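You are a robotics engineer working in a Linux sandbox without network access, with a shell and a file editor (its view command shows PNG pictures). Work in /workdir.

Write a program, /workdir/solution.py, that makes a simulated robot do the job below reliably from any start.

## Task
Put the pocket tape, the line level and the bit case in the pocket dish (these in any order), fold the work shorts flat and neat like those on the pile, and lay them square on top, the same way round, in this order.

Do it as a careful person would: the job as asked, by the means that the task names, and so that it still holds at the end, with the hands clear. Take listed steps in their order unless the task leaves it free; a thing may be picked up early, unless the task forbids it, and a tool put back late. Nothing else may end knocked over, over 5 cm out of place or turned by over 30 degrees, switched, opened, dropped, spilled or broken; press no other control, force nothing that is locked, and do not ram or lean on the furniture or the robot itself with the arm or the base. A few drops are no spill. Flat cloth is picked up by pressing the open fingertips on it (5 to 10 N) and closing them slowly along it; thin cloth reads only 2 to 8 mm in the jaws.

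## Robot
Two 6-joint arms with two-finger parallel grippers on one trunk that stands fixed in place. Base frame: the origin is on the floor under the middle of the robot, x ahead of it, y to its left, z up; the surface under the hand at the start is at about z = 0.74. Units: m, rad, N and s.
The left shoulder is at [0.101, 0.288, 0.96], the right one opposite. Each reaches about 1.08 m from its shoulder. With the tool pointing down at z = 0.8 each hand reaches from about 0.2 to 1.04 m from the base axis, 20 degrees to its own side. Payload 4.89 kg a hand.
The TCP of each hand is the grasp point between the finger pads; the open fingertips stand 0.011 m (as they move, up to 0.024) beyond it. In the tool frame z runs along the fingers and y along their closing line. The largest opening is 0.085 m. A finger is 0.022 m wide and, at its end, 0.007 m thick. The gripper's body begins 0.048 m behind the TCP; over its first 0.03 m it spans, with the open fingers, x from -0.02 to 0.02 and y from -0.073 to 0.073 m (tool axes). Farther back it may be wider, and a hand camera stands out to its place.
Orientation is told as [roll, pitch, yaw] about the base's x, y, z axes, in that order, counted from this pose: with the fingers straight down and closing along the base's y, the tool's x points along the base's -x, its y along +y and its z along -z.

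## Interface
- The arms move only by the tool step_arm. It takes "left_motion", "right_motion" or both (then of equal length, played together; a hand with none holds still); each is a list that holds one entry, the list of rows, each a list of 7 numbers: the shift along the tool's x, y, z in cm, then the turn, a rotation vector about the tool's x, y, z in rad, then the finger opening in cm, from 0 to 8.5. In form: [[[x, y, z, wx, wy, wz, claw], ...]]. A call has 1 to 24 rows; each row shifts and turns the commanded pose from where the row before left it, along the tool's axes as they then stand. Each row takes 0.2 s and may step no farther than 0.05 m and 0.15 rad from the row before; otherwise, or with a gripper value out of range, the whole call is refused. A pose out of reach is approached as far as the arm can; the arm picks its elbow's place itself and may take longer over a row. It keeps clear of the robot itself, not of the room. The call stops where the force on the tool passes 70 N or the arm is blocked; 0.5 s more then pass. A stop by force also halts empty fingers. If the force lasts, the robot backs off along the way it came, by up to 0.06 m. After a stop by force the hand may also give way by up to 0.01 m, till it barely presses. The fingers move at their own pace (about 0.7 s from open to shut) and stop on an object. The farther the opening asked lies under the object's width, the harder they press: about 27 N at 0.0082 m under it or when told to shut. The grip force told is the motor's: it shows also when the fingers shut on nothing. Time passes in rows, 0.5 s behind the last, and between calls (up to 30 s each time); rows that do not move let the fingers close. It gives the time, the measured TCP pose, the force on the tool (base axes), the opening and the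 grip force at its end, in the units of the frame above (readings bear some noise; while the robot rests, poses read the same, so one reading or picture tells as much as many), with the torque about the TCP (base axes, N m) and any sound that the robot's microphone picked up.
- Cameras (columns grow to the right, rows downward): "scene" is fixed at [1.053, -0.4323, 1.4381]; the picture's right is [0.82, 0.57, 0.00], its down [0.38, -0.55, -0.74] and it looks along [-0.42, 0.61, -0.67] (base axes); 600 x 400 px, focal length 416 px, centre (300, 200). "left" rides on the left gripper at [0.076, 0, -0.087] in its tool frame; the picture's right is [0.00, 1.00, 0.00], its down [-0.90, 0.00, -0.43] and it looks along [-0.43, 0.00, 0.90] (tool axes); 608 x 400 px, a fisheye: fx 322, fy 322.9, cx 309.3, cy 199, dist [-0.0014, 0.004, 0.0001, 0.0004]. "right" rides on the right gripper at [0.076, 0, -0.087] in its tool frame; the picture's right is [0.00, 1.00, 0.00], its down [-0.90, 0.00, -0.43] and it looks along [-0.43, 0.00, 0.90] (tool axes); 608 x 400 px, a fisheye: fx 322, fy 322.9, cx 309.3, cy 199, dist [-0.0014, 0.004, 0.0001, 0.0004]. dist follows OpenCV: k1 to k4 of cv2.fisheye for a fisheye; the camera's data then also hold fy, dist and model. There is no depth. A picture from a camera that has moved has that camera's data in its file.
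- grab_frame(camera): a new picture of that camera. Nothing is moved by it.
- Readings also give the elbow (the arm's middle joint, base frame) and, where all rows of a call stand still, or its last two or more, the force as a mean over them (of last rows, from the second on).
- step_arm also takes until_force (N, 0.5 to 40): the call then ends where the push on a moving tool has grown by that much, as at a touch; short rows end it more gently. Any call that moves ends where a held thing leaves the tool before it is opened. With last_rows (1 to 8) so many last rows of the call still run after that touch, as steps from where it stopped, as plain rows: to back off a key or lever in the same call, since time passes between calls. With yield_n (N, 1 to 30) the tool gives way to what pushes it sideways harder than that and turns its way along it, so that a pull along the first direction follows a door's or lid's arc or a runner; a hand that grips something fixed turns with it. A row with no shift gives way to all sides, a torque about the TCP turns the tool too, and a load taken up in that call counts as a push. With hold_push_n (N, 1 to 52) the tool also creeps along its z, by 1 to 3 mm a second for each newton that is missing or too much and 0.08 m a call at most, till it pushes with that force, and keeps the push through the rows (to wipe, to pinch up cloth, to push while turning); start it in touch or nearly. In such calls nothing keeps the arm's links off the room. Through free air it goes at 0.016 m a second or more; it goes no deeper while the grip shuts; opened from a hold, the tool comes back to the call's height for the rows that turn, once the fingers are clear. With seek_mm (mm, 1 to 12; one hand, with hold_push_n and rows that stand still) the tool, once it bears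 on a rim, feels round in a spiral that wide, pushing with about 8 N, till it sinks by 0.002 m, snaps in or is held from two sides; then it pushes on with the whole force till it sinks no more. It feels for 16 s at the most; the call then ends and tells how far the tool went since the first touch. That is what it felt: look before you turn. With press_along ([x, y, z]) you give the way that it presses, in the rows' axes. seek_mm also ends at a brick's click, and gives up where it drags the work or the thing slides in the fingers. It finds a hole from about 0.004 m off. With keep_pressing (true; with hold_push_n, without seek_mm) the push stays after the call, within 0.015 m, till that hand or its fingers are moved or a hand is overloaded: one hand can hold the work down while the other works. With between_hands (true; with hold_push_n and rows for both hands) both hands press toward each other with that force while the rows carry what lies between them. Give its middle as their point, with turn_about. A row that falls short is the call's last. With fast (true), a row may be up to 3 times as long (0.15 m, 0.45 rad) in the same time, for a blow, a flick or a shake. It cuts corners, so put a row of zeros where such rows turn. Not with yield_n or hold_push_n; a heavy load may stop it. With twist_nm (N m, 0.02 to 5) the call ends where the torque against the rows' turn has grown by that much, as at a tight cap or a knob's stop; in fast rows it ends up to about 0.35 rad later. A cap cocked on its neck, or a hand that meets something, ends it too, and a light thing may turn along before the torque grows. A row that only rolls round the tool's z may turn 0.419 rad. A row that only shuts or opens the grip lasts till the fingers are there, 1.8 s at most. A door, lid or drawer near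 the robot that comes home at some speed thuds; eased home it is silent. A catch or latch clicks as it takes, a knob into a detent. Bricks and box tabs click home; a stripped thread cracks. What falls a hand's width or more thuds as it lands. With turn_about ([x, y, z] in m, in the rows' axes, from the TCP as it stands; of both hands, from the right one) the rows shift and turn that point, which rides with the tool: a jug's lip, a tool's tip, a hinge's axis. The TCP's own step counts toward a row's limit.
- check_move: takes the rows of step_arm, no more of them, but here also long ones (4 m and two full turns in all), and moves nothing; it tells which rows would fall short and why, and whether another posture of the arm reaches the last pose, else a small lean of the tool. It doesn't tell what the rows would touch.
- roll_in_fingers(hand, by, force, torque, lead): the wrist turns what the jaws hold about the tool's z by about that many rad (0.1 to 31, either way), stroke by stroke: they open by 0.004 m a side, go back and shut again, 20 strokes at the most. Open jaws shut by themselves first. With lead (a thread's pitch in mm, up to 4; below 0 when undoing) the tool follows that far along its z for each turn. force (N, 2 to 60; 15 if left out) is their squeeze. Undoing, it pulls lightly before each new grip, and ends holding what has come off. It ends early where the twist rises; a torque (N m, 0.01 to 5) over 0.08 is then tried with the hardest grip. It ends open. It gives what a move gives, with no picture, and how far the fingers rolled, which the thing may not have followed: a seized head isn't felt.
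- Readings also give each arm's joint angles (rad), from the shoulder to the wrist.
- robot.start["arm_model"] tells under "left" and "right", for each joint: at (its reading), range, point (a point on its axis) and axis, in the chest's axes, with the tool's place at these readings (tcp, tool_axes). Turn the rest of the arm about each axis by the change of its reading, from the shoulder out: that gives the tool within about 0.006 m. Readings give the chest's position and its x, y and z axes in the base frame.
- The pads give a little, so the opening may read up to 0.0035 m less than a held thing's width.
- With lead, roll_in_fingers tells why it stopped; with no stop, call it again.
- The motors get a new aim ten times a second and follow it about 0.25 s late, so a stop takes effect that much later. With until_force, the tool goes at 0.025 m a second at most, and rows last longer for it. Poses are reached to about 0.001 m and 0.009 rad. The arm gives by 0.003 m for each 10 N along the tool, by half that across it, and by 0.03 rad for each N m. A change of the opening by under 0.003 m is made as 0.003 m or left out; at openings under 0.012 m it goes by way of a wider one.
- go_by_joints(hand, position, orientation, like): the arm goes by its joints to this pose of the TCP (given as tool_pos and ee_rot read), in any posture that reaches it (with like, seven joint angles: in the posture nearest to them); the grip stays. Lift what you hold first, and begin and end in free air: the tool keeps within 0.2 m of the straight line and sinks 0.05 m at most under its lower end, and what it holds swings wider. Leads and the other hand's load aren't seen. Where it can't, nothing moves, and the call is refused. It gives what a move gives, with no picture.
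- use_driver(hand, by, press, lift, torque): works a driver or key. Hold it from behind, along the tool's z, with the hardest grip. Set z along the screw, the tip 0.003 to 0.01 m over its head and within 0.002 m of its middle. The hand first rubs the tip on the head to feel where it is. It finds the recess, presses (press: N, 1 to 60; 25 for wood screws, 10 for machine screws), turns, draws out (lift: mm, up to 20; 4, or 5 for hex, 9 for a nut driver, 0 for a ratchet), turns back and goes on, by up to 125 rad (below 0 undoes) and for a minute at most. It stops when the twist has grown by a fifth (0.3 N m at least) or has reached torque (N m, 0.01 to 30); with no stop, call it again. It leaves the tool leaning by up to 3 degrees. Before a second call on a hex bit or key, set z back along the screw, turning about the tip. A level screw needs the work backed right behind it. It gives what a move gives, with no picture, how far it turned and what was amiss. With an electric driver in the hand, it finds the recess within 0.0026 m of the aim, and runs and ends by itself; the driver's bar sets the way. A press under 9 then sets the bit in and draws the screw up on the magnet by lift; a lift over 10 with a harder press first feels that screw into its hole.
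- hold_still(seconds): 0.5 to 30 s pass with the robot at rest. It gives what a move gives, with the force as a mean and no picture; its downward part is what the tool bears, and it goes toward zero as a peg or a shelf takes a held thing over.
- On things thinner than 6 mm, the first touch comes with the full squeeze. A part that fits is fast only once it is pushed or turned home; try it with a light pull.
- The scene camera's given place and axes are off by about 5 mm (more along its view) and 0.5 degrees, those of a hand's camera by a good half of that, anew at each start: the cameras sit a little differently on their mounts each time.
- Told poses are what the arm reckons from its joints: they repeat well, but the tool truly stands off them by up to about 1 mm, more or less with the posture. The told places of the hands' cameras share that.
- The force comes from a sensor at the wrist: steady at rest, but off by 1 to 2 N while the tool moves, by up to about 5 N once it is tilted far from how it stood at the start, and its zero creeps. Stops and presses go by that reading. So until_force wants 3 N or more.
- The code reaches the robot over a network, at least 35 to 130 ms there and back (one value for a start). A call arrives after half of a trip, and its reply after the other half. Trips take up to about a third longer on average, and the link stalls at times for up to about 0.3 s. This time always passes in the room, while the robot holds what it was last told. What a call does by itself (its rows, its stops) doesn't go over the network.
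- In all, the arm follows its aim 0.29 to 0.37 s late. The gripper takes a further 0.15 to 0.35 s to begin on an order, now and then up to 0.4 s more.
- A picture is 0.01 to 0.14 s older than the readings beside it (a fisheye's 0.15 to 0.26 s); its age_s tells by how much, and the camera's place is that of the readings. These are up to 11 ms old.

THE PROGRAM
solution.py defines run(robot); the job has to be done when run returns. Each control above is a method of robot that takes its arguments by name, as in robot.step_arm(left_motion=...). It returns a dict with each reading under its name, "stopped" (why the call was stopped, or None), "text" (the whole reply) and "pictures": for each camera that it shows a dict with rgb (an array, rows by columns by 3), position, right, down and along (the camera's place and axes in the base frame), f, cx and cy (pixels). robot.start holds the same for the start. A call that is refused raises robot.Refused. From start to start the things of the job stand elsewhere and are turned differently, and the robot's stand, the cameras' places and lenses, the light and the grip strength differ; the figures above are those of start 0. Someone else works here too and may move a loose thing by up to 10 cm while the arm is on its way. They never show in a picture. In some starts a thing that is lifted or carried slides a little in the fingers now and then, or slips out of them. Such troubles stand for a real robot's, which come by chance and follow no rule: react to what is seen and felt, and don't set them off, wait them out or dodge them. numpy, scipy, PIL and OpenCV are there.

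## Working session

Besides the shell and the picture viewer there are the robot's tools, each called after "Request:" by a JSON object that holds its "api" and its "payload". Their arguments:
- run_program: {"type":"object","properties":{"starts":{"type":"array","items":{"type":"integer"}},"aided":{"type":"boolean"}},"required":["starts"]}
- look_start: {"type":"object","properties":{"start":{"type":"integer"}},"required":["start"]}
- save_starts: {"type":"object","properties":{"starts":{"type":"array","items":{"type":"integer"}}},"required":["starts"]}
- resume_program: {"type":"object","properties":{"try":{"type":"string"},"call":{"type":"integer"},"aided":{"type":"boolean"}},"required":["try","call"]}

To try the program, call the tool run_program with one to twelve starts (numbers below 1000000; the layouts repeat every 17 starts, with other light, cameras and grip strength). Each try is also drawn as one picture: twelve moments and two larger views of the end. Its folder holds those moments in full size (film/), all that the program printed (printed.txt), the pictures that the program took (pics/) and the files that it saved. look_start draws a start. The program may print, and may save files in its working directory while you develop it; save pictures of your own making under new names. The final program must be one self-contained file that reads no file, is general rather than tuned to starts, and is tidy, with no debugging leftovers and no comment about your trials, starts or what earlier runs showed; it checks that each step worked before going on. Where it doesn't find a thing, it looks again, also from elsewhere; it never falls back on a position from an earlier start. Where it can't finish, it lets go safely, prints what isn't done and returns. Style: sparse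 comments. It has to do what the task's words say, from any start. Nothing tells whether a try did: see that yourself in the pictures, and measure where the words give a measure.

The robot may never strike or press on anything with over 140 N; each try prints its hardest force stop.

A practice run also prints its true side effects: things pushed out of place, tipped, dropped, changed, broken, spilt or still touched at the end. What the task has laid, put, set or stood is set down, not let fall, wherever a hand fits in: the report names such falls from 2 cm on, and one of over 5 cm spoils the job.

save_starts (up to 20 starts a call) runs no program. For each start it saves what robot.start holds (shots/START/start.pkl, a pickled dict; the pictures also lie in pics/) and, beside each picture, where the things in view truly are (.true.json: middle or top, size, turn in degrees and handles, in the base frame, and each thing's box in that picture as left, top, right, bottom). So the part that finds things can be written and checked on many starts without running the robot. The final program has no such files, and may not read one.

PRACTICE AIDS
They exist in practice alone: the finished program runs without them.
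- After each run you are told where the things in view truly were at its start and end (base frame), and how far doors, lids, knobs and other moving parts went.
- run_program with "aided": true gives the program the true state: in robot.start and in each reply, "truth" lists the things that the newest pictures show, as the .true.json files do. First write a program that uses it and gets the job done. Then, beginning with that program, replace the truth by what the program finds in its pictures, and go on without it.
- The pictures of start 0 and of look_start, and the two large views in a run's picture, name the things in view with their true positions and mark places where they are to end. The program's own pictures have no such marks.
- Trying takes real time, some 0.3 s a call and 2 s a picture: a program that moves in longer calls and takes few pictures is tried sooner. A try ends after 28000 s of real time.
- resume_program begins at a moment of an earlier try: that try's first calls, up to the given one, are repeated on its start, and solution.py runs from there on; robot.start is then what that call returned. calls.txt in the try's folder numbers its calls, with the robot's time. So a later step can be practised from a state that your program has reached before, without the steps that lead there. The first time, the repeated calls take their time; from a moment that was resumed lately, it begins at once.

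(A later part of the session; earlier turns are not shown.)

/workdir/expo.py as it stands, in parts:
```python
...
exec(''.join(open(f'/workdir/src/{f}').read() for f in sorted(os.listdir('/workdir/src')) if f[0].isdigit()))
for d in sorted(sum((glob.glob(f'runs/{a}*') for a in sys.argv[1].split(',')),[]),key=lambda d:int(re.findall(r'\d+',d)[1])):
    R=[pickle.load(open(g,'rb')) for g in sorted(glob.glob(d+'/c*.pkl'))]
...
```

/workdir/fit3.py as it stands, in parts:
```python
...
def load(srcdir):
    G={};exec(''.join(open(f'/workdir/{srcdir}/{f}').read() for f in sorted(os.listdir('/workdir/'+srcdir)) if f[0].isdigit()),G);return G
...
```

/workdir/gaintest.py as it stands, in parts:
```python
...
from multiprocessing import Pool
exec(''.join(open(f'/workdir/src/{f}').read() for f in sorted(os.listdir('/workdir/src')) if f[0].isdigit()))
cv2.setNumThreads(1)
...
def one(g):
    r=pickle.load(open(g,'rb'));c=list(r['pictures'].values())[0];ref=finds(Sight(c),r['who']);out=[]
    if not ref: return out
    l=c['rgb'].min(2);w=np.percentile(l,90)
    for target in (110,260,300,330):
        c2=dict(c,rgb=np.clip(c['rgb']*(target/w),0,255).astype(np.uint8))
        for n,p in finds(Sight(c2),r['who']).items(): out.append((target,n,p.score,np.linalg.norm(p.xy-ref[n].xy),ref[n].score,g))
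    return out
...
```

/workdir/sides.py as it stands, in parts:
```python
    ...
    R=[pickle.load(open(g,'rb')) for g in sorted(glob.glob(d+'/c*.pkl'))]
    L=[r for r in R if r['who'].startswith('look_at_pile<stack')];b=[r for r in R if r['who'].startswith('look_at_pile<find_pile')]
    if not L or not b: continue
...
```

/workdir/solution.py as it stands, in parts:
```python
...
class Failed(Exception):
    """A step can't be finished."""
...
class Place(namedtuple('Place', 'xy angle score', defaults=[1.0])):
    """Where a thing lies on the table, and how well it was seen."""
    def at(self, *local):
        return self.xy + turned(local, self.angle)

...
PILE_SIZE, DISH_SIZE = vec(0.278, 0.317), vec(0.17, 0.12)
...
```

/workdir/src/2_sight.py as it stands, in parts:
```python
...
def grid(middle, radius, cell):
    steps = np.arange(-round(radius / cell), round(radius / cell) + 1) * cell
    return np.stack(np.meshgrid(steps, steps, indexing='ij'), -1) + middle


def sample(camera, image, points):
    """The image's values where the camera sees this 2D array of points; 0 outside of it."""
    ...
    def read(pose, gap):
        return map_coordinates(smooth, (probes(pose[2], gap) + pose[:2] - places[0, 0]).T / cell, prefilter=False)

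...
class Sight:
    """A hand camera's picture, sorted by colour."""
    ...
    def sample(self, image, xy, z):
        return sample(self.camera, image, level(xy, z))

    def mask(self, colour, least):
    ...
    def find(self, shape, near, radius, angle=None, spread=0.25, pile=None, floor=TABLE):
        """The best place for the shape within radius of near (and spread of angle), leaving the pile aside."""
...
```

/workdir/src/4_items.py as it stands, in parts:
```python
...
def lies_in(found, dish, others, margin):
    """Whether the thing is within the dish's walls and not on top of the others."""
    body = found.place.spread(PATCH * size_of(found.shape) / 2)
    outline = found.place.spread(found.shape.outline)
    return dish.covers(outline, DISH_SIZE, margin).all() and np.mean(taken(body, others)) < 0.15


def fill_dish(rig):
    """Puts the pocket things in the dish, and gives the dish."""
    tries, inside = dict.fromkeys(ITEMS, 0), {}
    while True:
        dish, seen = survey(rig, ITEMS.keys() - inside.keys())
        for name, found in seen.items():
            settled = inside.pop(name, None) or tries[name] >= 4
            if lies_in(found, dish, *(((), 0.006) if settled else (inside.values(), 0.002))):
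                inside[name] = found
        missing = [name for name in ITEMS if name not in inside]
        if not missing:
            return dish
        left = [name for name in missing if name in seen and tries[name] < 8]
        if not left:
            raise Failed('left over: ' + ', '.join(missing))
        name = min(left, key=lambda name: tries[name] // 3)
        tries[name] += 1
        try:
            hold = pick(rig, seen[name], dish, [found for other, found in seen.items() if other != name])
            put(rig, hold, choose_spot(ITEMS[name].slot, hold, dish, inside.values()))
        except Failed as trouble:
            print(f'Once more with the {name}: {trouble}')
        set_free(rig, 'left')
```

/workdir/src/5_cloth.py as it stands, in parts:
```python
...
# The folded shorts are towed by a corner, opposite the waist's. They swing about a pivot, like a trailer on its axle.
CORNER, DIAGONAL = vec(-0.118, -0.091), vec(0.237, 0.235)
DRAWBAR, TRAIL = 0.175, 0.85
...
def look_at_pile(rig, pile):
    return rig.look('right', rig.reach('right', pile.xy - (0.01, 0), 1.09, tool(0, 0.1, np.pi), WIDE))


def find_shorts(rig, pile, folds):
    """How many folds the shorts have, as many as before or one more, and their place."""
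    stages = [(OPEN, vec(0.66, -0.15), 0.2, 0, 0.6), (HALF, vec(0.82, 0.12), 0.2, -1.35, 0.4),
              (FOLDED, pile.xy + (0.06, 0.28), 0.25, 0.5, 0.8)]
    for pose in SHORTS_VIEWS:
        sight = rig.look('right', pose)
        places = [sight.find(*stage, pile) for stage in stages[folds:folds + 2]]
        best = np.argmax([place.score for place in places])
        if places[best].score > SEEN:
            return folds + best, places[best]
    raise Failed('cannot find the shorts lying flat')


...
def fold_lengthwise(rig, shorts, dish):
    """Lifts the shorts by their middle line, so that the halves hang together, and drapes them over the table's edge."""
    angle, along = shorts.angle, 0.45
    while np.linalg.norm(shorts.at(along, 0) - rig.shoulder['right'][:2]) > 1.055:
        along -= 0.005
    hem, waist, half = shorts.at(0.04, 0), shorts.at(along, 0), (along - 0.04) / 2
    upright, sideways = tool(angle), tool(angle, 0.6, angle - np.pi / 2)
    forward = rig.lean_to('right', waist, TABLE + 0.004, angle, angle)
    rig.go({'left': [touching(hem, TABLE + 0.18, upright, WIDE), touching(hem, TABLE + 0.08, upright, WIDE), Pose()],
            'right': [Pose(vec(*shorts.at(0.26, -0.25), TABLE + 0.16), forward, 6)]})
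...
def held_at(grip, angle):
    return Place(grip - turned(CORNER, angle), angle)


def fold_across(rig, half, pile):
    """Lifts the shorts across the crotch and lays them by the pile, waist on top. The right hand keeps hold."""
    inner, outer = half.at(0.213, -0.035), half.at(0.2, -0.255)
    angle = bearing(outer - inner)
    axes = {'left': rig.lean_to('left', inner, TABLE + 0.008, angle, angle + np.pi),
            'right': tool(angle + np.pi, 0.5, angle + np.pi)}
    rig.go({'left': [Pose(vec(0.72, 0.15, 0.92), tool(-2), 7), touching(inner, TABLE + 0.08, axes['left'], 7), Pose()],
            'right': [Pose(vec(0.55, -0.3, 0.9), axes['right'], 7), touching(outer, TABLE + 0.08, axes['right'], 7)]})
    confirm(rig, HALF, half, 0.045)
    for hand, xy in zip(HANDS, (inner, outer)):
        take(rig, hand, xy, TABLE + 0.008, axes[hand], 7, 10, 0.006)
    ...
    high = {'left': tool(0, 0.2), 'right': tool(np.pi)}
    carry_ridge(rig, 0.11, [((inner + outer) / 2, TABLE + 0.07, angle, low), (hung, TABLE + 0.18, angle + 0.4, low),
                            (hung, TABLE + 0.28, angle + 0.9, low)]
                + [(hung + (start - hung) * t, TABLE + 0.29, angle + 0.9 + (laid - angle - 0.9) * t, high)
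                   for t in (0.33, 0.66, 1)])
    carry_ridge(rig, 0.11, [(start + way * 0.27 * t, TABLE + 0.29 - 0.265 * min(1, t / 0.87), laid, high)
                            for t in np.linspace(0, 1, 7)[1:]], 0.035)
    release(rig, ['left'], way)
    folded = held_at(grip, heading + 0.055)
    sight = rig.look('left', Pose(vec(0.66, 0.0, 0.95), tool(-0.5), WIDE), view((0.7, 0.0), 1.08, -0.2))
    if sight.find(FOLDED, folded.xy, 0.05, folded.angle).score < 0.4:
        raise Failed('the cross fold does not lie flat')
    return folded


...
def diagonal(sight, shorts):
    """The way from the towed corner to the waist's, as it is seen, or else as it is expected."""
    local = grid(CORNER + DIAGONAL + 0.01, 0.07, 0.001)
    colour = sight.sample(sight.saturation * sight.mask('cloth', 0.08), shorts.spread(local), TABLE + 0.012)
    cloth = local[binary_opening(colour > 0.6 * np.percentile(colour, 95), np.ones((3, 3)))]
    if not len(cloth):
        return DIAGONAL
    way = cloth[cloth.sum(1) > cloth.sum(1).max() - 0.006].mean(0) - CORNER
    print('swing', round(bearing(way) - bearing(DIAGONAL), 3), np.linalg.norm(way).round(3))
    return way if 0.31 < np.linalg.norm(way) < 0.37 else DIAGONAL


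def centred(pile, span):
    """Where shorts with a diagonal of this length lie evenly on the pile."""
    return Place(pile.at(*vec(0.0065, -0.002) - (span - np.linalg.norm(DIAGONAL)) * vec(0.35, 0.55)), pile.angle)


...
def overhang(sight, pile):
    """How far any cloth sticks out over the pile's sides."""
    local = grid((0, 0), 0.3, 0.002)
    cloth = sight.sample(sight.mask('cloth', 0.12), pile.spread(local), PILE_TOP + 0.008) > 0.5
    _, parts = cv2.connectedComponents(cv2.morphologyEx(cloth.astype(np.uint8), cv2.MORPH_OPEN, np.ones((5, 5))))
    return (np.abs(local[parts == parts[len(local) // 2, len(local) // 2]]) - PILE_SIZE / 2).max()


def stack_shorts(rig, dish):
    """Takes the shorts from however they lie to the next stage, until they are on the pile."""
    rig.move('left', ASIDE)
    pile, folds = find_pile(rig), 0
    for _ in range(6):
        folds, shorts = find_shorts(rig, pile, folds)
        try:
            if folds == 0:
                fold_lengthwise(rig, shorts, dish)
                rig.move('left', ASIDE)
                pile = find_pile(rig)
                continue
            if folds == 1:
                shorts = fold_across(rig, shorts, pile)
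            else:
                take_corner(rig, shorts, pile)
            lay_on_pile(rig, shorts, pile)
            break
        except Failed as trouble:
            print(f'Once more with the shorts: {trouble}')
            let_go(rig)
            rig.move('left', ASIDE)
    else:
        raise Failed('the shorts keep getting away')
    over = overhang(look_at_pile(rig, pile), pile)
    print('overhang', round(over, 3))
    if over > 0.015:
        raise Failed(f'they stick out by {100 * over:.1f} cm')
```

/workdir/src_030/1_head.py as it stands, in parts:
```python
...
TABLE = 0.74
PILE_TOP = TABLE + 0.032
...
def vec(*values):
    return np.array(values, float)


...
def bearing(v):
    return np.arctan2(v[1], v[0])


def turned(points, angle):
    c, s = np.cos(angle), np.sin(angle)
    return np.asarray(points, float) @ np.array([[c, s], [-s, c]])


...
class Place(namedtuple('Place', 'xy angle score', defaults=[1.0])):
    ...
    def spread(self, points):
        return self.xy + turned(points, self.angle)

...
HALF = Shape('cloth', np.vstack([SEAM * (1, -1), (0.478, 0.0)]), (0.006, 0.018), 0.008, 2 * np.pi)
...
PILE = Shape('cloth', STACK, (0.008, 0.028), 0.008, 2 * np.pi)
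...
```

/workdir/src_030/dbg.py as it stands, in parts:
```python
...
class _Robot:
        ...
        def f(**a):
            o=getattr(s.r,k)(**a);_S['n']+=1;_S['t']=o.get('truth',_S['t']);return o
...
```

View /workdir/v/a.png

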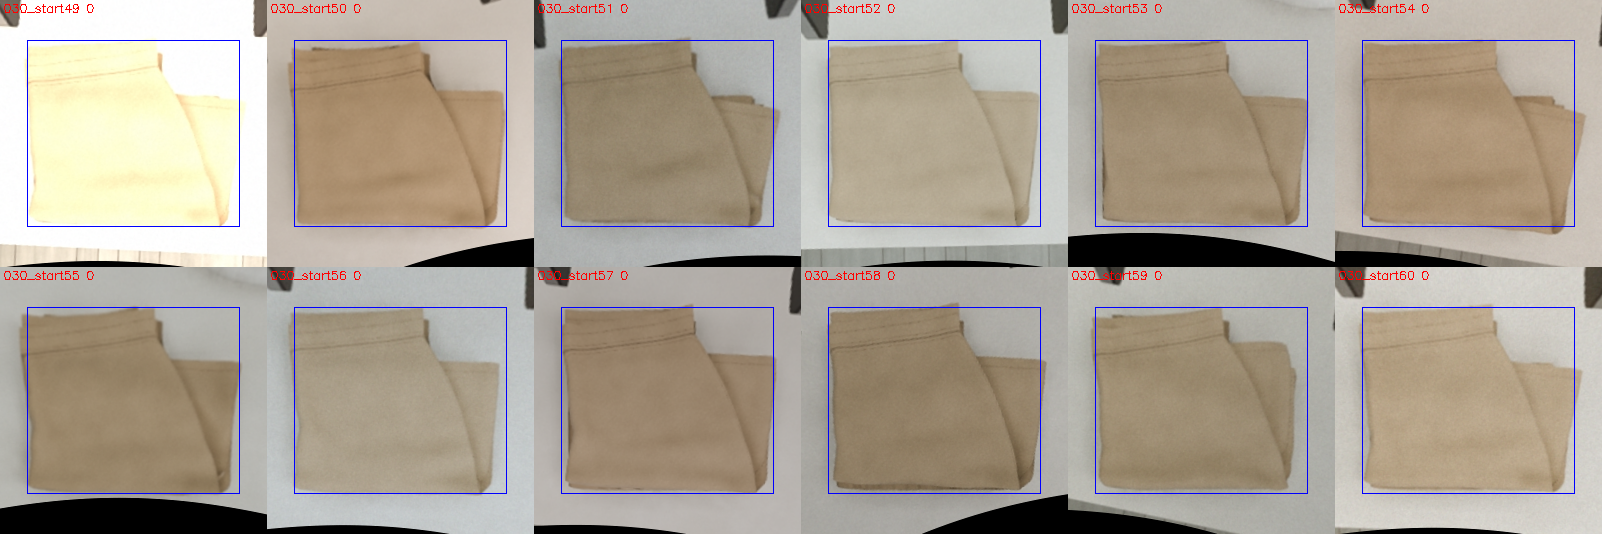

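```bash
cd /workdir; cat > hemtest.py <<'E'
"features of the half fold against the final width"
import pickle,glob,sys,os,re
exec(''.join(open(f'/workdir/src/{f}').read() for f in sorted(os.listdir('/workdir/src')) if f[0].isdigit()))
A=[];ims=[]
def blob(s,P,z,mid,c=(0,0),rad=.3):
    local=grid(c,rad,.001);cloth=s.sample(s.mask('cloth',.12),P.spread(local),z)>.5
    _,parts=cv2.connectedComponents(cv2.morphologyEx(cloth.astype(np.uint8),cv2.MORPH_OPEN,np.ones((7,7))))
    return local[parts==parts[mid,mid]]
tip=lambda q,d:q[q@d>(q@d).max()-.004].mean(0)
for d in sorted(sum((glob.glob(f'runs/{a}*') for a in sys.argv[1].split(',')),[]),key=lambda d:(d[:8],int(re.findall(r'\d+',d)[1]))):
    R=[pickle.load(open(g,'rb')) for g in sorted(glob.glob(d+'/c*.pkl'))]
    L=[r for r in R if r['who'].startswith('look_at_pile<stack')];b=[r for r in R if r['who'].startswith('look_at_pile<find_pile')]
    H=[r for r in R if r['who'].startswith('find_shorts')]
    if not L or not b or len(H)!=2: continue
    P=Sight(b[-1]['pictures']['right']).find(PILE,vec(.8,-.67),.2)
    q=blob(Sight(L[-1]['pictures']['right']),P,PILE_TOP+.008,300)
    w=np.ptp(q[:,1]);hem=tip(q,vec(.3,-1));wl=tip(q,vec(1,1));nl=tip(q,vec(-1,1))
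    a=bearing(wl-nl);w2=np.ptp(turned(q,-a)[:,1])
    s=Sight(H[1]['pictures']['right']);h=s.find(HALF,vec(.82,.12),.2,-1.35,.4,P)
    q=blob(s,h,TABLE+.012,320,(.23,-.15),.32)
    ho,hi,wi,wo=tip(q,vec(-1,-1)),tip(q,vec(-1,1)),tip(q,vec(1,1)),tip(q,vec(1,-.7))
    mid=q[abs(q[:,0]-.23)<.01]
    A.append([w,w2,a,P.angle,h.angle,h.score,*ho,*hi,*wi,*wo,mid[:,1].max(),mid[:,1].min(),int(d[5:8])==30])
    print(d[5:],np.round(A[-1],3).tolist())
A=np.array(A);N='w w2 a pile hang score hox hoy hix hiy wix wiy wox woy midl midr is30'.split()
for k,n in enumerate(N): print(n,A[:,k].mean().round(4),A[:,k].std().round(4),'corr w',np.corrcoef(A[:,0],A[:,k])[0,1].round(2),'w2',np.corrcoef(A[:,1],A[:,k])[0,1].round(2))
np.save('hem.npy',A)
E
python3 hemtest.py 026,029,030
```

```text
026_start37 [0.32, 0.322, -0.022, 0.149, -1.4, 0.935, 0.003, -0.307, 0.008, -0.032, 0.459, -0.005, 0.471, -0.186, -0.008, -0.278, 0.0]
026_start38 [0.329, 0.328, 0.021, 0.028, -1.391, 0.987, -0.0, -0.31, 0.007, -0.033, 0.467, -0.001, 0.478, -0.187, -0.006, -0.279, 0.0]
026_start39 [0.333, 0.332, 0.015, 0.079, -1.388, 0.99, -0.002, -0.31, 0.009, -0.033, 0.467, 0.002, 0.478, -0.187, -0.005, -0.279, 0.0]
026_start40 [0.321, 0.321, -0.002, 0.129, -1.4, 0.806, -0.002, -0.309, 0.004, -0.038, 0.454, -0.006, 0.467, -0.189, -0.015, -0.279, 0.0]
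026_start41 [0.33, 0.328, 0.034, -0.302, -1.395, 0.866, -0.089, -0.335, 0.011, -0.025, 0.463, 0.001, 0.478, -0.187, -0.005, -0.281, 0.0]
026_start42 [0.322, 0.322, -0.006, 0.211, -1.394, 0.988, -0.004, -0.31, 0.008, -0.031, 0.466, -0.003, 0.478, -0.184, -0.007, -0.278, 0.0]
026_start43 [0.322, 0.321, 0.014, 0.035, -1.405, 0.988, 0.003, -0.309, 0.007, -0.031, 0.469, -0.001, 0.483, -0.183, -0.004, -0.279, 0.0]
026_start44 [0.32, 0.319, -0.006, 0.065, -1.397, 0.93, 0.003, -0.31, 0.008, -0.032, 0.46, -0.004, 0.473, -0.187, -0.01, -0.279, 0.0]
026_start45 [0.338, 0.335, 0.038, 0.167, -1.398, 0.972, -0.005, -0.314, 0.003, -0.031, 0.463, 0.001, 0.479, -0.184, -0.005, -0.281, 0.0]
026_start46 [0.328, 0.327, 0.017, -0.069, -1.389, 0.995, 0.002, -0.312, 0.005, -0.033, 0.471, -0.001, 0.483, -0.184, -0.006, -0.279, 0.0]
026_start47 [0.332, 0.33, 0.038, -0.021, -1.407, 0.986, 0.0, -0.309, 0.013, -0.025, 0.464, 0.002, 0.476, -0.188, -0.004, -0.28, 0.0]
026_start48 [0.315, 0.314, 0.024, 0.313, -1.396, 0.989, 0.004, -0.309, 0.01, -0.025, 0.467, -0.0, 0.48, -0.188, -0.005, -0.281, 0.0]
029_start37 [0.311, 0.312, 0.019, 0.149, -1.397, 0.944, 0.003, -0.308, 0.008, -0.032, 0.46, -0.007, 0.472, -0.187, -0.011, -0.279, 0.0]
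029_start38 [0.323, 0.322, 0.013, 0.031, -1.392, 0.937, -0.0, -0.309, 0.008, -0.033, 0.461, -0.0, 0.476, -0.183, -0.007, -0.279, 0.0]
029_start39 [0.325, 0.325, -0.001, 0.079, -1.397, 0.986, 0.003, -0.308, 0.005, -0.033, 0.465, -0.005, 0.481, -0.183, -0.006, -0.278, 0.0]
029_start40 [0.307, 0.306, 0.03, 0.129, -1.39, 0.816, -0.003, -0.309, 0.005, -0.037, 0.452, -0.007, 0.468, -0.188, -0.013, -0.279, 0.0]
029_start41 [0.315, 0.312, 0.039, -0.303, -1.4, 0.879, -0.089, -0.341, 0.008, -0.028, 0.459, -0.0, 0.477, -0.187, -0.008, -0.281, 0.0]
029_start42 [0.311, 0.311, 0.0, 0.212, -1.393, 0.985, -0.004, -0.309, 0.007, -0.032, 0.464, 0.0, 0.477, -0.185, -0.005, -0.279, 0.0]
029_start44 [0.312, 0.313, -0.009, 0.065, -1.388, 0.939, 0.001, -0.31, 0.006, -0.034, 0.46, -0.003, 0.475, -0.188, -0.007, -0.279, 0.0]
029_start45 [0.323, 0.323, 0.015, 0.166, -1.387, 0.985, -0.006, -0.311, 0.005, -0.03, 0.466, 0.003, 0.479, -0.186, -0.004, -0.281, 0.0]
029_start46 [0.317, 0.318, -0.013, -0.07, -1.394, 0.993, 0.001, -0.312, 0.005, -0.033, 0.47, -0.002, 0.484, -0.184, -0.005, -0.28, 0.0]
029_start47 [0.311, 0.311, -0.014, -0.019, -1.398, 0.99, -0.001, -0.309, 0.008, -0.032, 0.467, -0.002, 0.479, -0.186, -0.005, -0.279, 0.0]
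029_start48 [0.324, 0.323, 0.008, 0.313, -1.394, 0.991, 0.004, -0.308, 0.008, -0.029, 0.469, 0.001, 0.479, -0.187, -0.003, -0.28, 0.0]
030_start49 [0.332, 0.331, 0.022, 0.047, -1.378, 0.894, -0.089, -0.33, 0.003, -0.033, 0.47, 0.001, 0.546, -0.461, -0.004, -0.363, 1.0]
030_start50 [0.329, 0.326, 0.041, -0.27, -1.407, 0.969, -0.007, -0.313, 0.006, -0.032, 0.464, -0.003, 0.474, -0.186, -0.006, -0.28, 1.0]
030_start51 [0.333, 0.332, 0.019, -0.119, -1.391, 0.98, -0.002, -0.31, 0.005, -0.033, 0.462, -0.002, 0.478, -0.185, -0.007, -0.279, 1.0]
030_start52 [0.318, 0.318, -0.007, -0.025, -1.397, 0.965, 0.002, -0.308, 0.005, -0.033, 0.462, -0.003, 0.476, -0.184, -0.007, -0.279, 1.0]
030_start53 [0.319, 0.318, 0.026, 0.088, -1.393, 0.943, 0.001, -0.308, 0.006, -0.033, 0.46, -0.003, 0.476, -0.185, -0.007, -0.279, 1.0]
030_start54 [0.336, 0.336, 0.016, 0.16, -1.382, 0.984, -0.001, -0.309, 0.006, -0.032, 0.465, 0.002, 0.479, -0.186, -0.004, -0.28, 1.0]
030_start55 [0.334, 0.333, 0.036, 0.027, -1.396, 0.984, -0.004, -0.312, 0.007, -0.031, 0.466, 0.002, 0.481, -0.185, -0.004, -0.28, 1.0]
030_start56 [0.317, 0.316, 0.023, 0.077, -1.391, 0.992, -0.001, -0.31, 0.007, -0.031, 0.469, 0.001, 0.481, -0.187, -0.003, -0.279, 1.0]
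030_start57 [0.324, 0.323, 0.026, 0.118, -1.413, 0.984, 0.003, -0.309, 0.006, -0.029, 0.466, -0.004, 0.477, -0.185, -0.008, -0.279, 1.0]
030_start58 [0.33, 0.328, 0.04, -0.3, -1.386, 0.933, 0.002, -0.307, 0.006, -0.033, 0.459, -0.002, 0.476, -0.186, -0.011, -0.279, 1.0]
030_start59 [0.308, 0.306, 0.058, 0.205, -1.403, 0.931, -0.001, -0.306, 0.004, -0.035, 0.459, -0.006, 0.471, -0.184, -0.01, -0.279, 1.0]
030_start60 [0.335, 0.333, 0.029, 0.046, -1.405, 0.942, -0.0, -0.308, 0.011, -0.029, 0.459, -0.0, 0.474, -0.186, -0.007, -0.279, 1.0]
w 0.323 0.0085 corr w 1.0 w2 0.99
w2 0.3222 0.0081 corr w 0.99 w2 1.0
a 0.0166 0.0187 corr w 0.28 w2 0.17
pile 0.0453 0.155 corr w -0.25 w2 -0.2
hang -1.3952 0.0072 corr w 0.11 w2 0.15
score 0.9536 0.0484 corr w 0.23 w2 0.26
hox -0.0078 0.025 corr w -0.12 w2 -0.07
hoy -0.3117 0.0075 corr w -0.12 w2 -0.06
hix 0.0068 0.0022 corr w 0.12 w2 0.11
hiy -0.0316 0.0029 corr w 0.26 w2 0.22
wix 0.4635 0.0044 corr w 0.28 w2 0.3
wiy -0.0017 0.0027 corr w 0.57 w2 0.54
wox 0.4789 0.0122 corr w 0.28 w2 0.28
woy -0.1937 0.0459 corr w -0.18 w2 -0.18
midl -0.0066 0.0028 corr w 0.37 w2 0.38
midr -0.2818 0.014 corr w -0.19 w2 -0.19
is30 0.3429 0.4747 corr w 0.28 w2 0.25
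```

```bash
cd /workdir; python3 - <<'E'
def sub(p,*pairs):
    s=open(p).read()
    for a,b in pairs:
        assert s.count(a)==1,a
        s=s.replace(a,b)
    open(p,'w').write(s)
sub('src/5_cloth.py',
("CORNER, DIAGONAL = vec(-0.118, -0.091), vec(0.237, 0.235)","CORNER, DIAGONAL = vec(-0.114, -0.091), vec(0.233, 0.235)"),
("half.at(0.213, -0.035), half.at(0.2, -0.255)","half.at(0.213, -0.035), half.at(0.204, -0.255)"),
("held_at(grip, heading + 0.055)","held_at(grip, heading + 0.04)"),
("    print('swing', round(bearing(way) - bearing(DIAGONAL), 3), np.linalg.norm(way).round(3))\n",""),
("""    return Place(pile.at(*vec(0.0065, -0.002) - (span - np.linalg.norm(DIAGONAL)) * vec(0.35, 0.55)), pile.angle)
""","""    excess = span - np.linalg.norm(DIAGONAL)
    return Place(pile.spread(vec(0.005, -0.003) - excess * vec(0.35, 0.55)), pile.angle)
"""),
("""    return (np.abs(local[parts == parts[len(local) // 2, len(local) // 2]]) - PILE_SIZE / 2).max()
""","""    middle = parts[len(local) // 2, len(local) // 2]
    if not middle:
        raise Failed('cannot see them there')
    return (np.abs(local[parts == middle]) - PILE_SIZE / 2).max()
"""),
("""    over = overhang(look_at_pile(rig, pile), pile)
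    print('overhang', round(over, 3))
    if over > 0.015:
        raise Failed(f'they stick out by {100 * over:.1f} cm')
""","""    excess = overhang(look_at_pile(rig, pile), pile)
    if excess > 0.015:
        raise Failed(f'they stick out by {100 * excess:.1f} cm')
"""),
('"""Lifts the shorts by their middle line, so that the halves hang together, and drapes them over the table\'s edge."""','"""Lifts the shorts by their middle line, so the halves hang together, and draws them over the table\'s edge."""'),
)
sub('src/4_items.py',
("""            if lies_in(found, dish, *(((), 0.006) if settled else (inside.values(), 0.002))):
""","""            others, margin = ((), 0.006) if settled else (inside.values(), 0.002)
            if lies_in(found, dish, others, margin):
"""))
open('src/dbg.py','a').write('''
_diag=diagonal;_over=overhang
def diagonal(sight,shorts):
    way=_diag(sight,shorts);print('swing',round(bearing(way)-bearing(DIAGONAL),3),np.linalg.norm(way).round(3),'' if way is not DIAGONAL else 'UNSEEN');return way
def overhang(sight,pile):
    o=_over(sight,pile);print('overhang',round(o,3));return o
''')
E
./build.sh; awk 'length>120{print FILENAME": "FNR": "length}' solution.py; python3 -m pyflakes solution.py 2>&1 | head; grep -n "print(" solution.py; ./build.sh dbg; cp -r src src_031
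```

```text
837 solution.py
python3.13: No module named pyflakes
539:            print(f'Once more with the {name}: {trouble}')
814:            print(f'Once more with the shorts: {trouble}')
833:        print('Done.')
835:        print(f'Not done: {" and ".join(undone)} ({trouble}).')
874 solution.py
```

Request:
{"api": "run_program", "payload": {"starts": [61,62,63,64,65,66,67,68,69,70,71,72]}}

```text
start 61: the program ran to its end; ended at 194 s after 95 calls; force stops 0; side effects: none; picture: runs/033_start61/film.png
truly, at the start (base frame, m): pocket tape middle [0.637, 0.377, 0.752], turned 68.0 degrees; dish top [0.849, 0.261, 0.744], turned -117.0 degrees; line level middle [0.624, 0.256, 0.749], turned 88.0 degrees; bit case middle [0.68, 0.188, 0.749], turned 18.0 degrees; work shorts middle [0.858, -0.19, 0.743], its own corners (two of the hem, then the upper outer ends) [[0.62, 0.127, 0.747], [0.62, -0.507, 0.746], [1.1, -0.388, 0.747], [1.099, 0.005, 0.751]], the middle of its top edge [1.1, -0.19, 0.742], 100% lying open
truly, at the end (base frame, m): pocket tape middle [0.806, 0.281, 0.756], turned 62.0 degrees; dish top [0.849, 0.261, 0.744], turned -117.0 degrees; line level middle [0.85, 0.258, 0.753], turned 63.0 degrees; bit case middle [0.89, 0.239, 0.753], turned -27.0 degrees; work shorts middle [0.841, -0.67, 0.782], its own corners (two of the hem, then the upper outer ends) [[0.918, -0.846, 0.772], [0.906, -0.841, 0.772], [0.999, -0.712, 0.793], [0.993, -0.706, 0.777]], the middle of its top edge [0.98, -0.519, 0.78], 31% lying open; pocket dish middle [0.849, 0.261, 0.755], turned -117.0 degrees; folded shorts middle [0.86, -0.684, 0.764], turned -86.0 degrees; folded shorts middle [0.866, -0.689, 0.748], turned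 -89.0 degrees
swing -0.009 0.335 
swing -0.019 0.335 
swing -0.011 0.336 
swing 0.004 0.338 
swing 0.001 0.337 
swing 0.001 0.336 
overhang 0.003
Done.

start 62: the program ran to its end; ended at 196 s after 97 calls; force stops 0; side effects: none; picture: runs/033_start62/film.png
truly, at the start (base frame, m): pocket tape middle [0.746, 0.377, 0.752], turned -140.0 degrees; dish top [0.941, 0.267, 0.744], turned -99.0 degrees; line level middle [0.775, 0.233, 0.749], turned 49.0 degrees; bit case middle [0.65, 0.294, 0.749], turned -127.0 degrees; work shorts middle [0.858, -0.14, 0.743], its own corners (two of the hem, then the upper outer ends) [[0.62, 0.177, 0.747], [0.62, -0.457, 0.746], [1.1, -0.338, 0.747], [1.099, 0.055, 0.751]], the middle of its top edge [1.1, -0.14, 0.742], 100% lying open
truly, at the end (base frame, m): pocket tape middle [0.896, 0.275, 0.756], turned 171.0 degrees; dish top [0.941, 0.267, 0.744], turned -99.0 degrees; line level middle [0.94, 0.27, 0.753], turned 81.0 degrees; bit case middle [0.984, 0.261, 0.753], turned 171.0 degrees; work shorts middle [0.84, -0.678, 0.782], its own corners (two of the hem, then the upper outer ends) [[0.953, -0.837, 0.774], [0.928, -0.842, 0.766], [0.996, -0.702, 0.792], [0.996, -0.692, 0.776]], the middle of its top edge [0.959, -0.517, 0.785], 31% lying open; pocket dish middle [0.941, 0.267, 0.755], turned -99.0 degrees; folded shorts middle [0.857, -0.689, 0.764], turned -80.0 degrees; folded shorts middle [0.864, -0.693, 0.748], turned -83.0 degrees
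swing 0.029 0.345 
swing -0.006 0.342 
swing 0.002 0.342 
swing 0.003 0.344 
swing 0.002 0.344 
swing 0.004 0.344 
swing 0.015 0.339 
overhang 0.006
Done.

start 63: the program ran to its end; ended at 209 s after 95 calls; force stops 0; side effects: none; picture: runs/033_start63/film.png
truly, at the start (base frame, m): pocket tape middle [0.734, 0.175, 0.752], turned -62.0 degrees; dish top [0.922, 0.257, 0.744], turned -61.0 degrees; line level middle [0.689, 0.315, 0.749], turned -173.0 degrees; bit case middle [0.638, 0.182, 0.749], turned -81.0 degrees; work shorts middle [0.858, -0.19, 0.743], its own corners (two of the hem, then the upper outer ends) [[0.62, 0.127, 0.747], [0.62, -0.507, 0.746], [1.1, -0.388, 0.747], [1.099, 0.005, 0.751]], the middle of its top edge [1.1, -0.19, 0.742], 100% lying open
truly, at the end (base frame, m): pocket tape middle [0.882, 0.234, 0.756], turned 29.0 degrees; dish top [0.922, 0.257, 0.744], turned -61.0 degrees; line level middle [0.923, 0.254, 0.753], turned 119.0 degrees; bit case middle [0.959, 0.277, 0.753], turned -151.0 degrees; work shorts middle [0.841, -0.718, 0.782], its own corners (two of the hem, then the upper outer ends) [[0.904, -0.9, 0.773], [0.895, -0.893, 0.773], [0.992, -0.781, 0.792], [0.986, -0.767, 0.775]], the middle of its top edge [0.992, -0.585, 0.784], 31% lying open; pocket dish middle [0.922, 0.257, 0.755], turned -61.0 degrees; folded shorts middle [0.851, -0.738, 0.764], turned -94.0 degrees; folded shorts middle [0.857, -0.743, 0.748], turned -96.0 degrees
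swing -0.008 0.328 
swing -0.021 0.329 
swing -0.018 0.327 
swing 0.002 0.327 
swing 0.007 0.327 
swing 0.002 0.326 
overhang 0.012
Done.

start 64: the program ran to its end; ended at 208 s after 100 calls; force stops 0; side effects: none; picture: runs/033_start64/film.png
truly, at the start (base frame, m): pocket tape middle [0.655, 0.27, 0.752], turned 96.0 degrees; dish top [0.955, 0.235, 0.744], turned -88.0 degrees; line level middle [0.759, 0.2, 0.749], turned 79.0 degrees; bit case middle [0.645, 0.193, 0.749], turned -97.0 degrees; work shorts middle [0.858, -0.19, 0.743], its own corners (two of the hem, then the upper outer ends) [[0.62, 0.127, 0.747], [0.62, -0.507, 0.746], [1.1, -0.388, 0.747], [1.099, 0.005, 0.751]], the middle of its top edge [1.1, -0.19, 0.742], 100% lying open
truly, at the end (base frame, m): pocket tape middle [0.914, 0.233, 0.756], turned -178.0 degrees; dish top [0.955, 0.235, 0.744], turned -88.0 degrees; line level middle [0.957, 0.235, 0.753], turned 92.0 degrees; bit case middle [1.002, 0.237, 0.753], turned -178.0 degrees; work shorts middle [0.727, -0.677, 0.781], its own corners (two of the hem, then the upper outer ends) [[0.799, -0.849, 0.775], [0.789, -0.846, 0.774], [0.883, -0.733, 0.794], [0.879, -0.728, 0.777]], the middle of its top edge [0.883, -0.541, 0.781], 31% lying open; folded shorts middle [0.746, -0.696, 0.764], turned -91.0 degrees; pocket dish middle [0.955, 0.235, 0.755], turned -88.0 degrees; folded shorts middle [0.752, -0.701, 0.748], turned -93.0 degrees
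swing -0.005 0.339 
swing -0.013 0.339 
swing -0.003 0.339 
swing 0.009 0.338 
swing 0.003 0.339 
swing -0.005 0.337 
overhang 0.005
Done.

start 65: the program ran to its end; ended at 191 s after 95 calls; force stops 0; side effects: none; picture: runs/033_start65/film.png
truly, at the start (base frame, m): pocket tape middle [0.763, 0.296, 0.752], turned -51.0 degrees; dish top [0.934, 0.203, 0.744], turned -108.0 degrees; line level middle [0.685, 0.175, 0.749], turned 93.0 degrees; bit case middle [0.626, 0.264, 0.749], turned -116.0 degrees; work shorts middle [0.858, -0.19, 0.743], its own corners (two of the hem, then the upper outer ends) [[0.62, 0.127, 0.747], [0.62, -0.507, 0.746], [1.1, -0.388, 0.747], [1.099, 0.005, 0.751]], the middle of its top edge [1.1, -0.19, 0.742], 100% lying open; pocket dish middle [0.934, 0.203, 0.755], turned -108.0 degrees
truly, at the end (base frame, m): pocket tape middle [0.89, 0.216, 0.756], turned -18.0 degrees; dish top [0.934, 0.203, 0.744], turned -108.0 degrees; line level middle [0.935, 0.202, 0.753], turned 72.0 degrees; bit case middle [0.979, 0.187, 0.753], turned 162.0 degrees; work shorts middle [0.775, -0.725, 0.781], its own corners (two of the hem, then the upper outer ends) [[0.893, -0.872, 0.772], [0.878, -0.869, 0.773], [0.934, -0.732, 0.79], [0.942, -0.726, 0.774]], the middle of its top edge [0.883, -0.548, 0.784], 31% lying open; folded shorts middle [0.792, -0.733, 0.764], turned -71.0 degrees; pocket dish middle [0.934, 0.203, 0.755], turned -108.0 degrees; folded shorts middle [0.799, -0.736, 0.748], turned -74.0 degrees
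swing -0.021 0.334 
swing -0.005 0.334 
swing -0.005 0.334 
swing 0.006 0.336 
swing 0.004 0.336 
swing -0.032 0.338 
overhang 0.007
Done.

start 66: the program ran to its end; ended at 194 s after 95 calls; force stops 0; side effects: none; picture: runs/033_start66/film.png
truly, at the start (base frame, m): pocket tape middle [0.696, 0.203, 0.752], turned -114.0 degrees; dish top [0.899, 0.247, 0.744], turned -121.0 degrees; line level middle [0.71, 0.309, 0.749], turned 131.0 degrees; bit case middle [0.618, 0.192, 0.749], turned -32.0 degrees; work shorts middle [0.858, -0.19, 0.743], its own corners (two of the hem, then the upper outer ends) [[0.62, 0.127, 0.747], [0.62, -0.507, 0.746], [1.1, -0.388, 0.747], [1.099, 0.005, 0.751]], the middle of its top edge [1.1, -0.19, 0.742], 100% lying open; pocket dish middle [0.899, 0.247, 0.755], turned -121.0 degrees
truly, at the end (base frame, m): pocket tape middle [0.856, 0.272, 0.756], turned -31.0 degrees; dish top [0.899, 0.247, 0.744], turned -121.0 degrees; line level middle [0.895, 0.251, 0.753], turned 59.0 degrees; bit case middle [0.935, 0.224, 0.753], turned -30.0 degrees; work shorts middle [0.743, -0.714, 0.782], its own corners (two of the hem, then the upper outer ends) [[0.824, -0.892, 0.774], [0.813, -0.878, 0.772], [0.897, -0.767, 0.791], [0.893, -0.751, 0.775]], the middle of its top edge [0.888, -0.573, 0.786], 31% lying open; pocket dish middle [0.899, 0.247, 0.755], turned -121.0 degrees; folded shorts middle [0.757, -0.722, 0.764], turned -87.0 degrees; folded shorts middle [0.763, -0.727, 0.748], turned -90.0 degrees
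swing -0.085 0.324 
swing -0.022 0.323 
swing -0.013 0.321 
swing 0.002 0.319 
swing 0.001 0.319 
swing -0.04 0.326 
overhang 0.008
Done.

start 67: the program ran to its end; ended at 199 s after 98 calls; force stops 0; side effects: none; picture: runs/033_start67/film.png
truly, at the start (base frame, m): pocket tape middle [0.769, 0.348, 0.752], turned -106.0 degrees; dish top [0.917, 0.314, 0.744], turned -102.0 degrees; line level middle [0.727, 0.458, 0.749], turned 155.0 degrees; bit case middle [0.641, 0.368, 0.749], turned -15.0 degrees; work shorts middle [0.858, -0.09, 0.743], its own corners (two of the hem, then the upper outer ends) [[0.62, 0.227, 0.747], [0.62, -0.407, 0.746], [1.1, -0.288, 0.747], [1.099, 0.105, 0.751]], the middle of its top edge [1.1, -0.09, 0.742], 100% lying open
truly, at the end (base frame, m): pocket tape middle [0.875, 0.324, 0.756], turned 167.0 degrees; dish top [0.917, 0.314, 0.744], turned -102.0 degrees; line level middle [0.919, 0.315, 0.753], turned 78.0 degrees; bit case middle [0.961, 0.306, 0.753], turned -12.0 degrees; work shorts middle [0.793, -0.58, 0.781], its own corners (two of the hem, then the upper outer ends) [[0.82, -0.772, 0.775], [0.812, -0.767, 0.773], [0.929, -0.668, 0.793], [0.927, -0.658, 0.776]], the middle of its top edge [0.97, -0.478, 0.785], 31% lying open; pocket dish middle [0.917, 0.314, 0.755], turned -102.0 degrees; folded shorts middle [0.805, -0.599, 0.764], turned -105.0 degrees; folded shorts middle [0.81, -0.606, 0.748], turned -107.0 degrees
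swing 0.0 0.336 
swing -0.025 0.336 
swing -0.012 0.338 
swing -0.006 0.337 
swing 0.011 0.338 
swing 0.005 0.337 
swing 0.009 0.338 
overhang 0.01
Done.

start 68: the program ran to its end; ended at 196 s after 99 calls; force stops 0; side effects: none; picture: runs/033_start68/film.png
truly, at the start (base frame, m): pocket tape middle [0.872, 0.373, 0.752], turned 145.0 degrees; dish top [0.898, 0.254, 0.744], turned -89.0 degrees; line level middle [0.706, 0.353, 0.749], turned 51.0 degrees; bit case middle [0.671, 0.241, 0.749], turned 122.0 degrees; work shorts middle [0.858, -0.14, 0.743], its own corners (two of the hem, then the upper outer ends) [[0.62, 0.177, 0.747], [0.62, -0.457, 0.746], [1.1, -0.338, 0.747], [1.099, 0.055, 0.751]], the middle of its top edge [1.1, -0.14, 0.742], 100% lying open; pocket dish middle [0.898, 0.254, 0.755], turned -89.0 degrees
truly, at the end (base frame, m): pocket tape middle [0.853, 0.253, 0.756], turned 92.0 degrees; dish top [0.898, 0.254, 0.744], turned -89.0 degrees; line level middle [0.897, 0.256, 0.753], turned 91.0 degrees; bit case middle [0.945, 0.254, 0.753], turned -179.0 degrees; work shorts middle [0.814, -0.613, 0.781], its own corners (two of the hem, then the upper outer ends) [[0.886, -0.793, 0.772], [0.858, -0.793, 0.773], [0.961, -0.678, 0.79], [0.965, -0.662, 0.774]], the middle of its top edge [0.968, -0.489, 0.786], 31% lying open; pocket dish middle [0.898, 0.254, 0.755], turned -89.0 degrees; folded shorts middle [0.823, -0.639, 0.764], turned -96.0 degrees; folded shorts middle [0.829, -0.645, 0.748], turned -99.0 degrees
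swing 0.046 0.338 
swing -0.027 0.338 
swing -0.01 0.337 
swing 0.01 0.337 
swing 0.012 0.337 
swing 0.006 0.339 
overhang 0.017
Not done: the shorts do not lie folded square on the pile (they stick out by 1.7 cm).

start 69: the program ran to its end; ended at 201 s after 104 calls; force stops 0; side effects: none; picture: runs/033_start69/film.png
truly, at the start (base frame, m): pocket tape middle [0.722, 0.221, 0.752], turned 10.0 degrees; dish top [0.869, 0.304, 0.744], turned -72.0 degrees; line level middle [0.711, 0.303, 0.749], turned -30.0 degrees; bit case middle [0.737, 0.435, 0.749], turned 79.0 degrees; work shorts middle [0.858, -0.14, 0.743], its own corners (two of the hem, then the upper outer ends) [[0.62, 0.177, 0.747], [0.62, -0.457, 0.746], [1.1, -0.338, 0.747], [1.099, 0.055, 0.751]], the middle of its top edge [1.1, -0.14, 0.742], 100% lying open; pocket dish middle [0.869, 0.304, 0.755], turned -72.0 degrees
truly, at the end (base frame, m): pocket tape middle [0.823, 0.291, 0.756], turned -71.0 degrees; dish top [0.869, 0.304, 0.744], turned -72.0 degrees; line level middle [0.868, 0.303, 0.753], turned -72.0 degrees; bit case middle [0.912, 0.319, 0.753], turned 18.0 degrees; work shorts middle [0.737, -0.654, 0.781], its own corners (two of the hem, then the upper outer ends) [[0.802, -0.831, 0.773], [0.785, -0.828, 0.773], [0.886, -0.712, 0.79], [0.892, -0.714, 0.778]], the middle of its top edge [0.895, -0.525, 0.783], 31% lying open; pocket dish middle [0.869, 0.304, 0.755], turned -72.0 degrees; folded shorts middle [0.754, -0.674, 0.764], turned -91.0 degrees; folded shorts middle [0.761, -0.679, 0.748], turned -93.0 degrees
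Once more with the line level: the fingers missed it
swing 0.002 0.337 
swing -0.006 0.338 
swing -0.001 0.338 
swing 0.008 0.339 
swing -0.001 0.339 
swing -0.013 0.337 
overhang 0.007
Done.

start 70: the program ran to its end; ended at 190 s after 97 calls; force stops 0; side effects: none; picture: runs/033_start70/film.png
truly, at the start (base frame, m): pocket tape middle [0.727, 0.221, 0.752], turned -175.0 degrees; dish top [0.964, 0.249, 0.744], turned -121.0 degrees; line level middle [0.748, 0.31, 0.749], turned -113.0 degrees; bit case middle [0.657, 0.338, 0.749], turned -178.0 degrees; work shorts middle [0.858, -0.19, 0.743], its own corners (two of the hem, then the upper outer ends) [[0.62, 0.127, 0.747], [0.62, -0.507, 0.746], [1.1, -0.388, 0.747], [1.099, 0.005, 0.751]], the middle of its top edge [1.1, -0.19, 0.742], 100% lying open
truly, at the end (base frame, m): pocket tape middle [0.923, 0.273, 0.756], turned -121.0 degrees; dish top [0.964, 0.249, 0.744], turned -121.0 degrees; line level middle [0.964, 0.25, 0.753], turned -121.0 degrees; bit case middle [1.0, 0.224, 0.753], turned 149.0 degrees; work shorts middle [0.821, -0.702, 0.781], its own corners (two of the hem, then the upper outer ends) [[0.906, -0.869, 0.775], [0.894, -0.866, 0.773], [0.979, -0.746, 0.792], [0.98, -0.736, 0.775]], the middle of its top edge [0.961, -0.552, 0.784], 31% lying open; folded shorts middle [0.839, -0.717, 0.764], turned -85.0 degrees; pocket dish middle [0.964, 0.249, 0.755], turned -121.0 degrees; folded shorts middle [0.846, -0.722, 0.748], turned -87.0 degrees
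swing -0.011 0.332 
swing -0.019 0.334 
swing -0.009 0.333 
swing 0.003 0.335 
swing 0.0 0.335 
swing -0.014 0.333 
overhang 0.003
Done.

start 71: the program ran to its end; ended at 200 s after 95 calls; force stops 0; side effects: none; picture: runs/033_start71/film.png
truly, at the start (base frame, m): pocket tape middle [0.657, 0.228, 0.752], turned 57.0 degrees; dish top [0.887, 0.253, 0.744], turned -76.0 degrees; line level middle [0.899, 0.398, 0.749], turned -8.0 degrees; bit case middle [0.681, 0.333, 0.749], turned -89.0 degrees; work shorts middle [0.858, -0.14, 0.743], its own corners (two of the hem, then the upper outer ends) [[0.62, 0.177, 0.747], [0.62, -0.457, 0.746], [1.1, -0.338, 0.747], [1.099, 0.055, 0.751]], the middle of its top edge [1.1, -0.14, 0.742], 100% lying open
truly, at the end (base frame, m): pocket tape middle [0.842, 0.244, 0.756], turned 14.0 degrees; dish top [0.887, 0.253, 0.744], turned -76.0 degrees; line level middle [0.887, 0.253, 0.753], turned -76.0 degrees; bit case middle [0.929, 0.267, 0.753], turned -166.0 degrees; work shorts middle [0.744, -0.657, 0.781], its own corners (two of the hem, then the upper outer ends) [[0.835, -0.827, 0.78], [0.825, -0.821, 0.768], [0.907, -0.689, 0.791], [0.9, -0.677, 0.776]], the middle of its top edge [0.87, -0.497, 0.786], 31% lying open; pocket dish middle [0.887, 0.253, 0.755], turned -76.0 degrees; folded shorts middle [0.759, -0.669, 0.764], turned -81.0 degrees; folded shorts middle [0.767, -0.673, 0.748], turned -83.0 degrees
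swing -0.001 0.335 
swing 0.001 0.336 
swing -0.006 0.334 
swing 0.015 0.335 
swing 0.005 0.335 
swing -0.019 0.337 
overhang 0.008
Done.

start 72: the program ran to its end; ended at 221 s after 106 calls; force stops 0; side effects: none; picture: runs/033_start72/film.png
truly, at the start (base frame, m): pocket tape middle [0.755, 0.159, 0.752], turned -57.0 degrees; dish top [0.953, 0.234, 0.744], turned -118.0 degrees; line level middle [0.739, 0.356, 0.749], turned -77.0 degrees; bit case middle [0.649, 0.212, 0.749], turned -86.0 degrees; work shorts middle [0.858, -0.19, 0.743], its own corners (two of the hem, then the upper outer ends) [[0.62, 0.127, 0.747], [0.62, -0.507, 0.746], [1.1, -0.388, 0.747], [1.099, 0.005, 0.751]], the middle of its top edge [1.1, -0.19, 0.742], 100% lying open
truly, at the end (base frame, m): pocket tape middle [0.909, 0.258, 0.756], turned -28.0 degrees; dish top [0.953, 0.234, 0.744], turned -118.0 degrees; line level middle [0.951, 0.236, 0.753], turned -118.0 degrees; bit case middle [0.989, 0.215, 0.753], turned -28.0 degrees; work shorts middle [0.853, -0.653, 0.782], its own corners (two of the hem, then the upper outer ends) [[0.93, -0.828, 0.789], [0.919, -0.82, 0.773], [1.007, -0.703, 0.792], [1.001, -0.692, 0.774]], the middle of its top edge [0.997, -0.508, 0.783], 31% lying open; folded shorts middle [0.867, -0.666, 0.764], turned -88.0 degrees; pocket dish middle [0.953, 0.234, 0.755], turned -118.0 degrees; folded shorts middle [0.874, -0.671, 0.748], turned -91.0 degrees
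Once more with the line level: the fingers missed it
swing -0.02 0.336 
swing -0.017 0.336 
swing -0.017 0.337 
swing -0.005 0.336 
swing 0.011 0.336 
swing -0.007 0.337 
overhang 0.006
Done.
```

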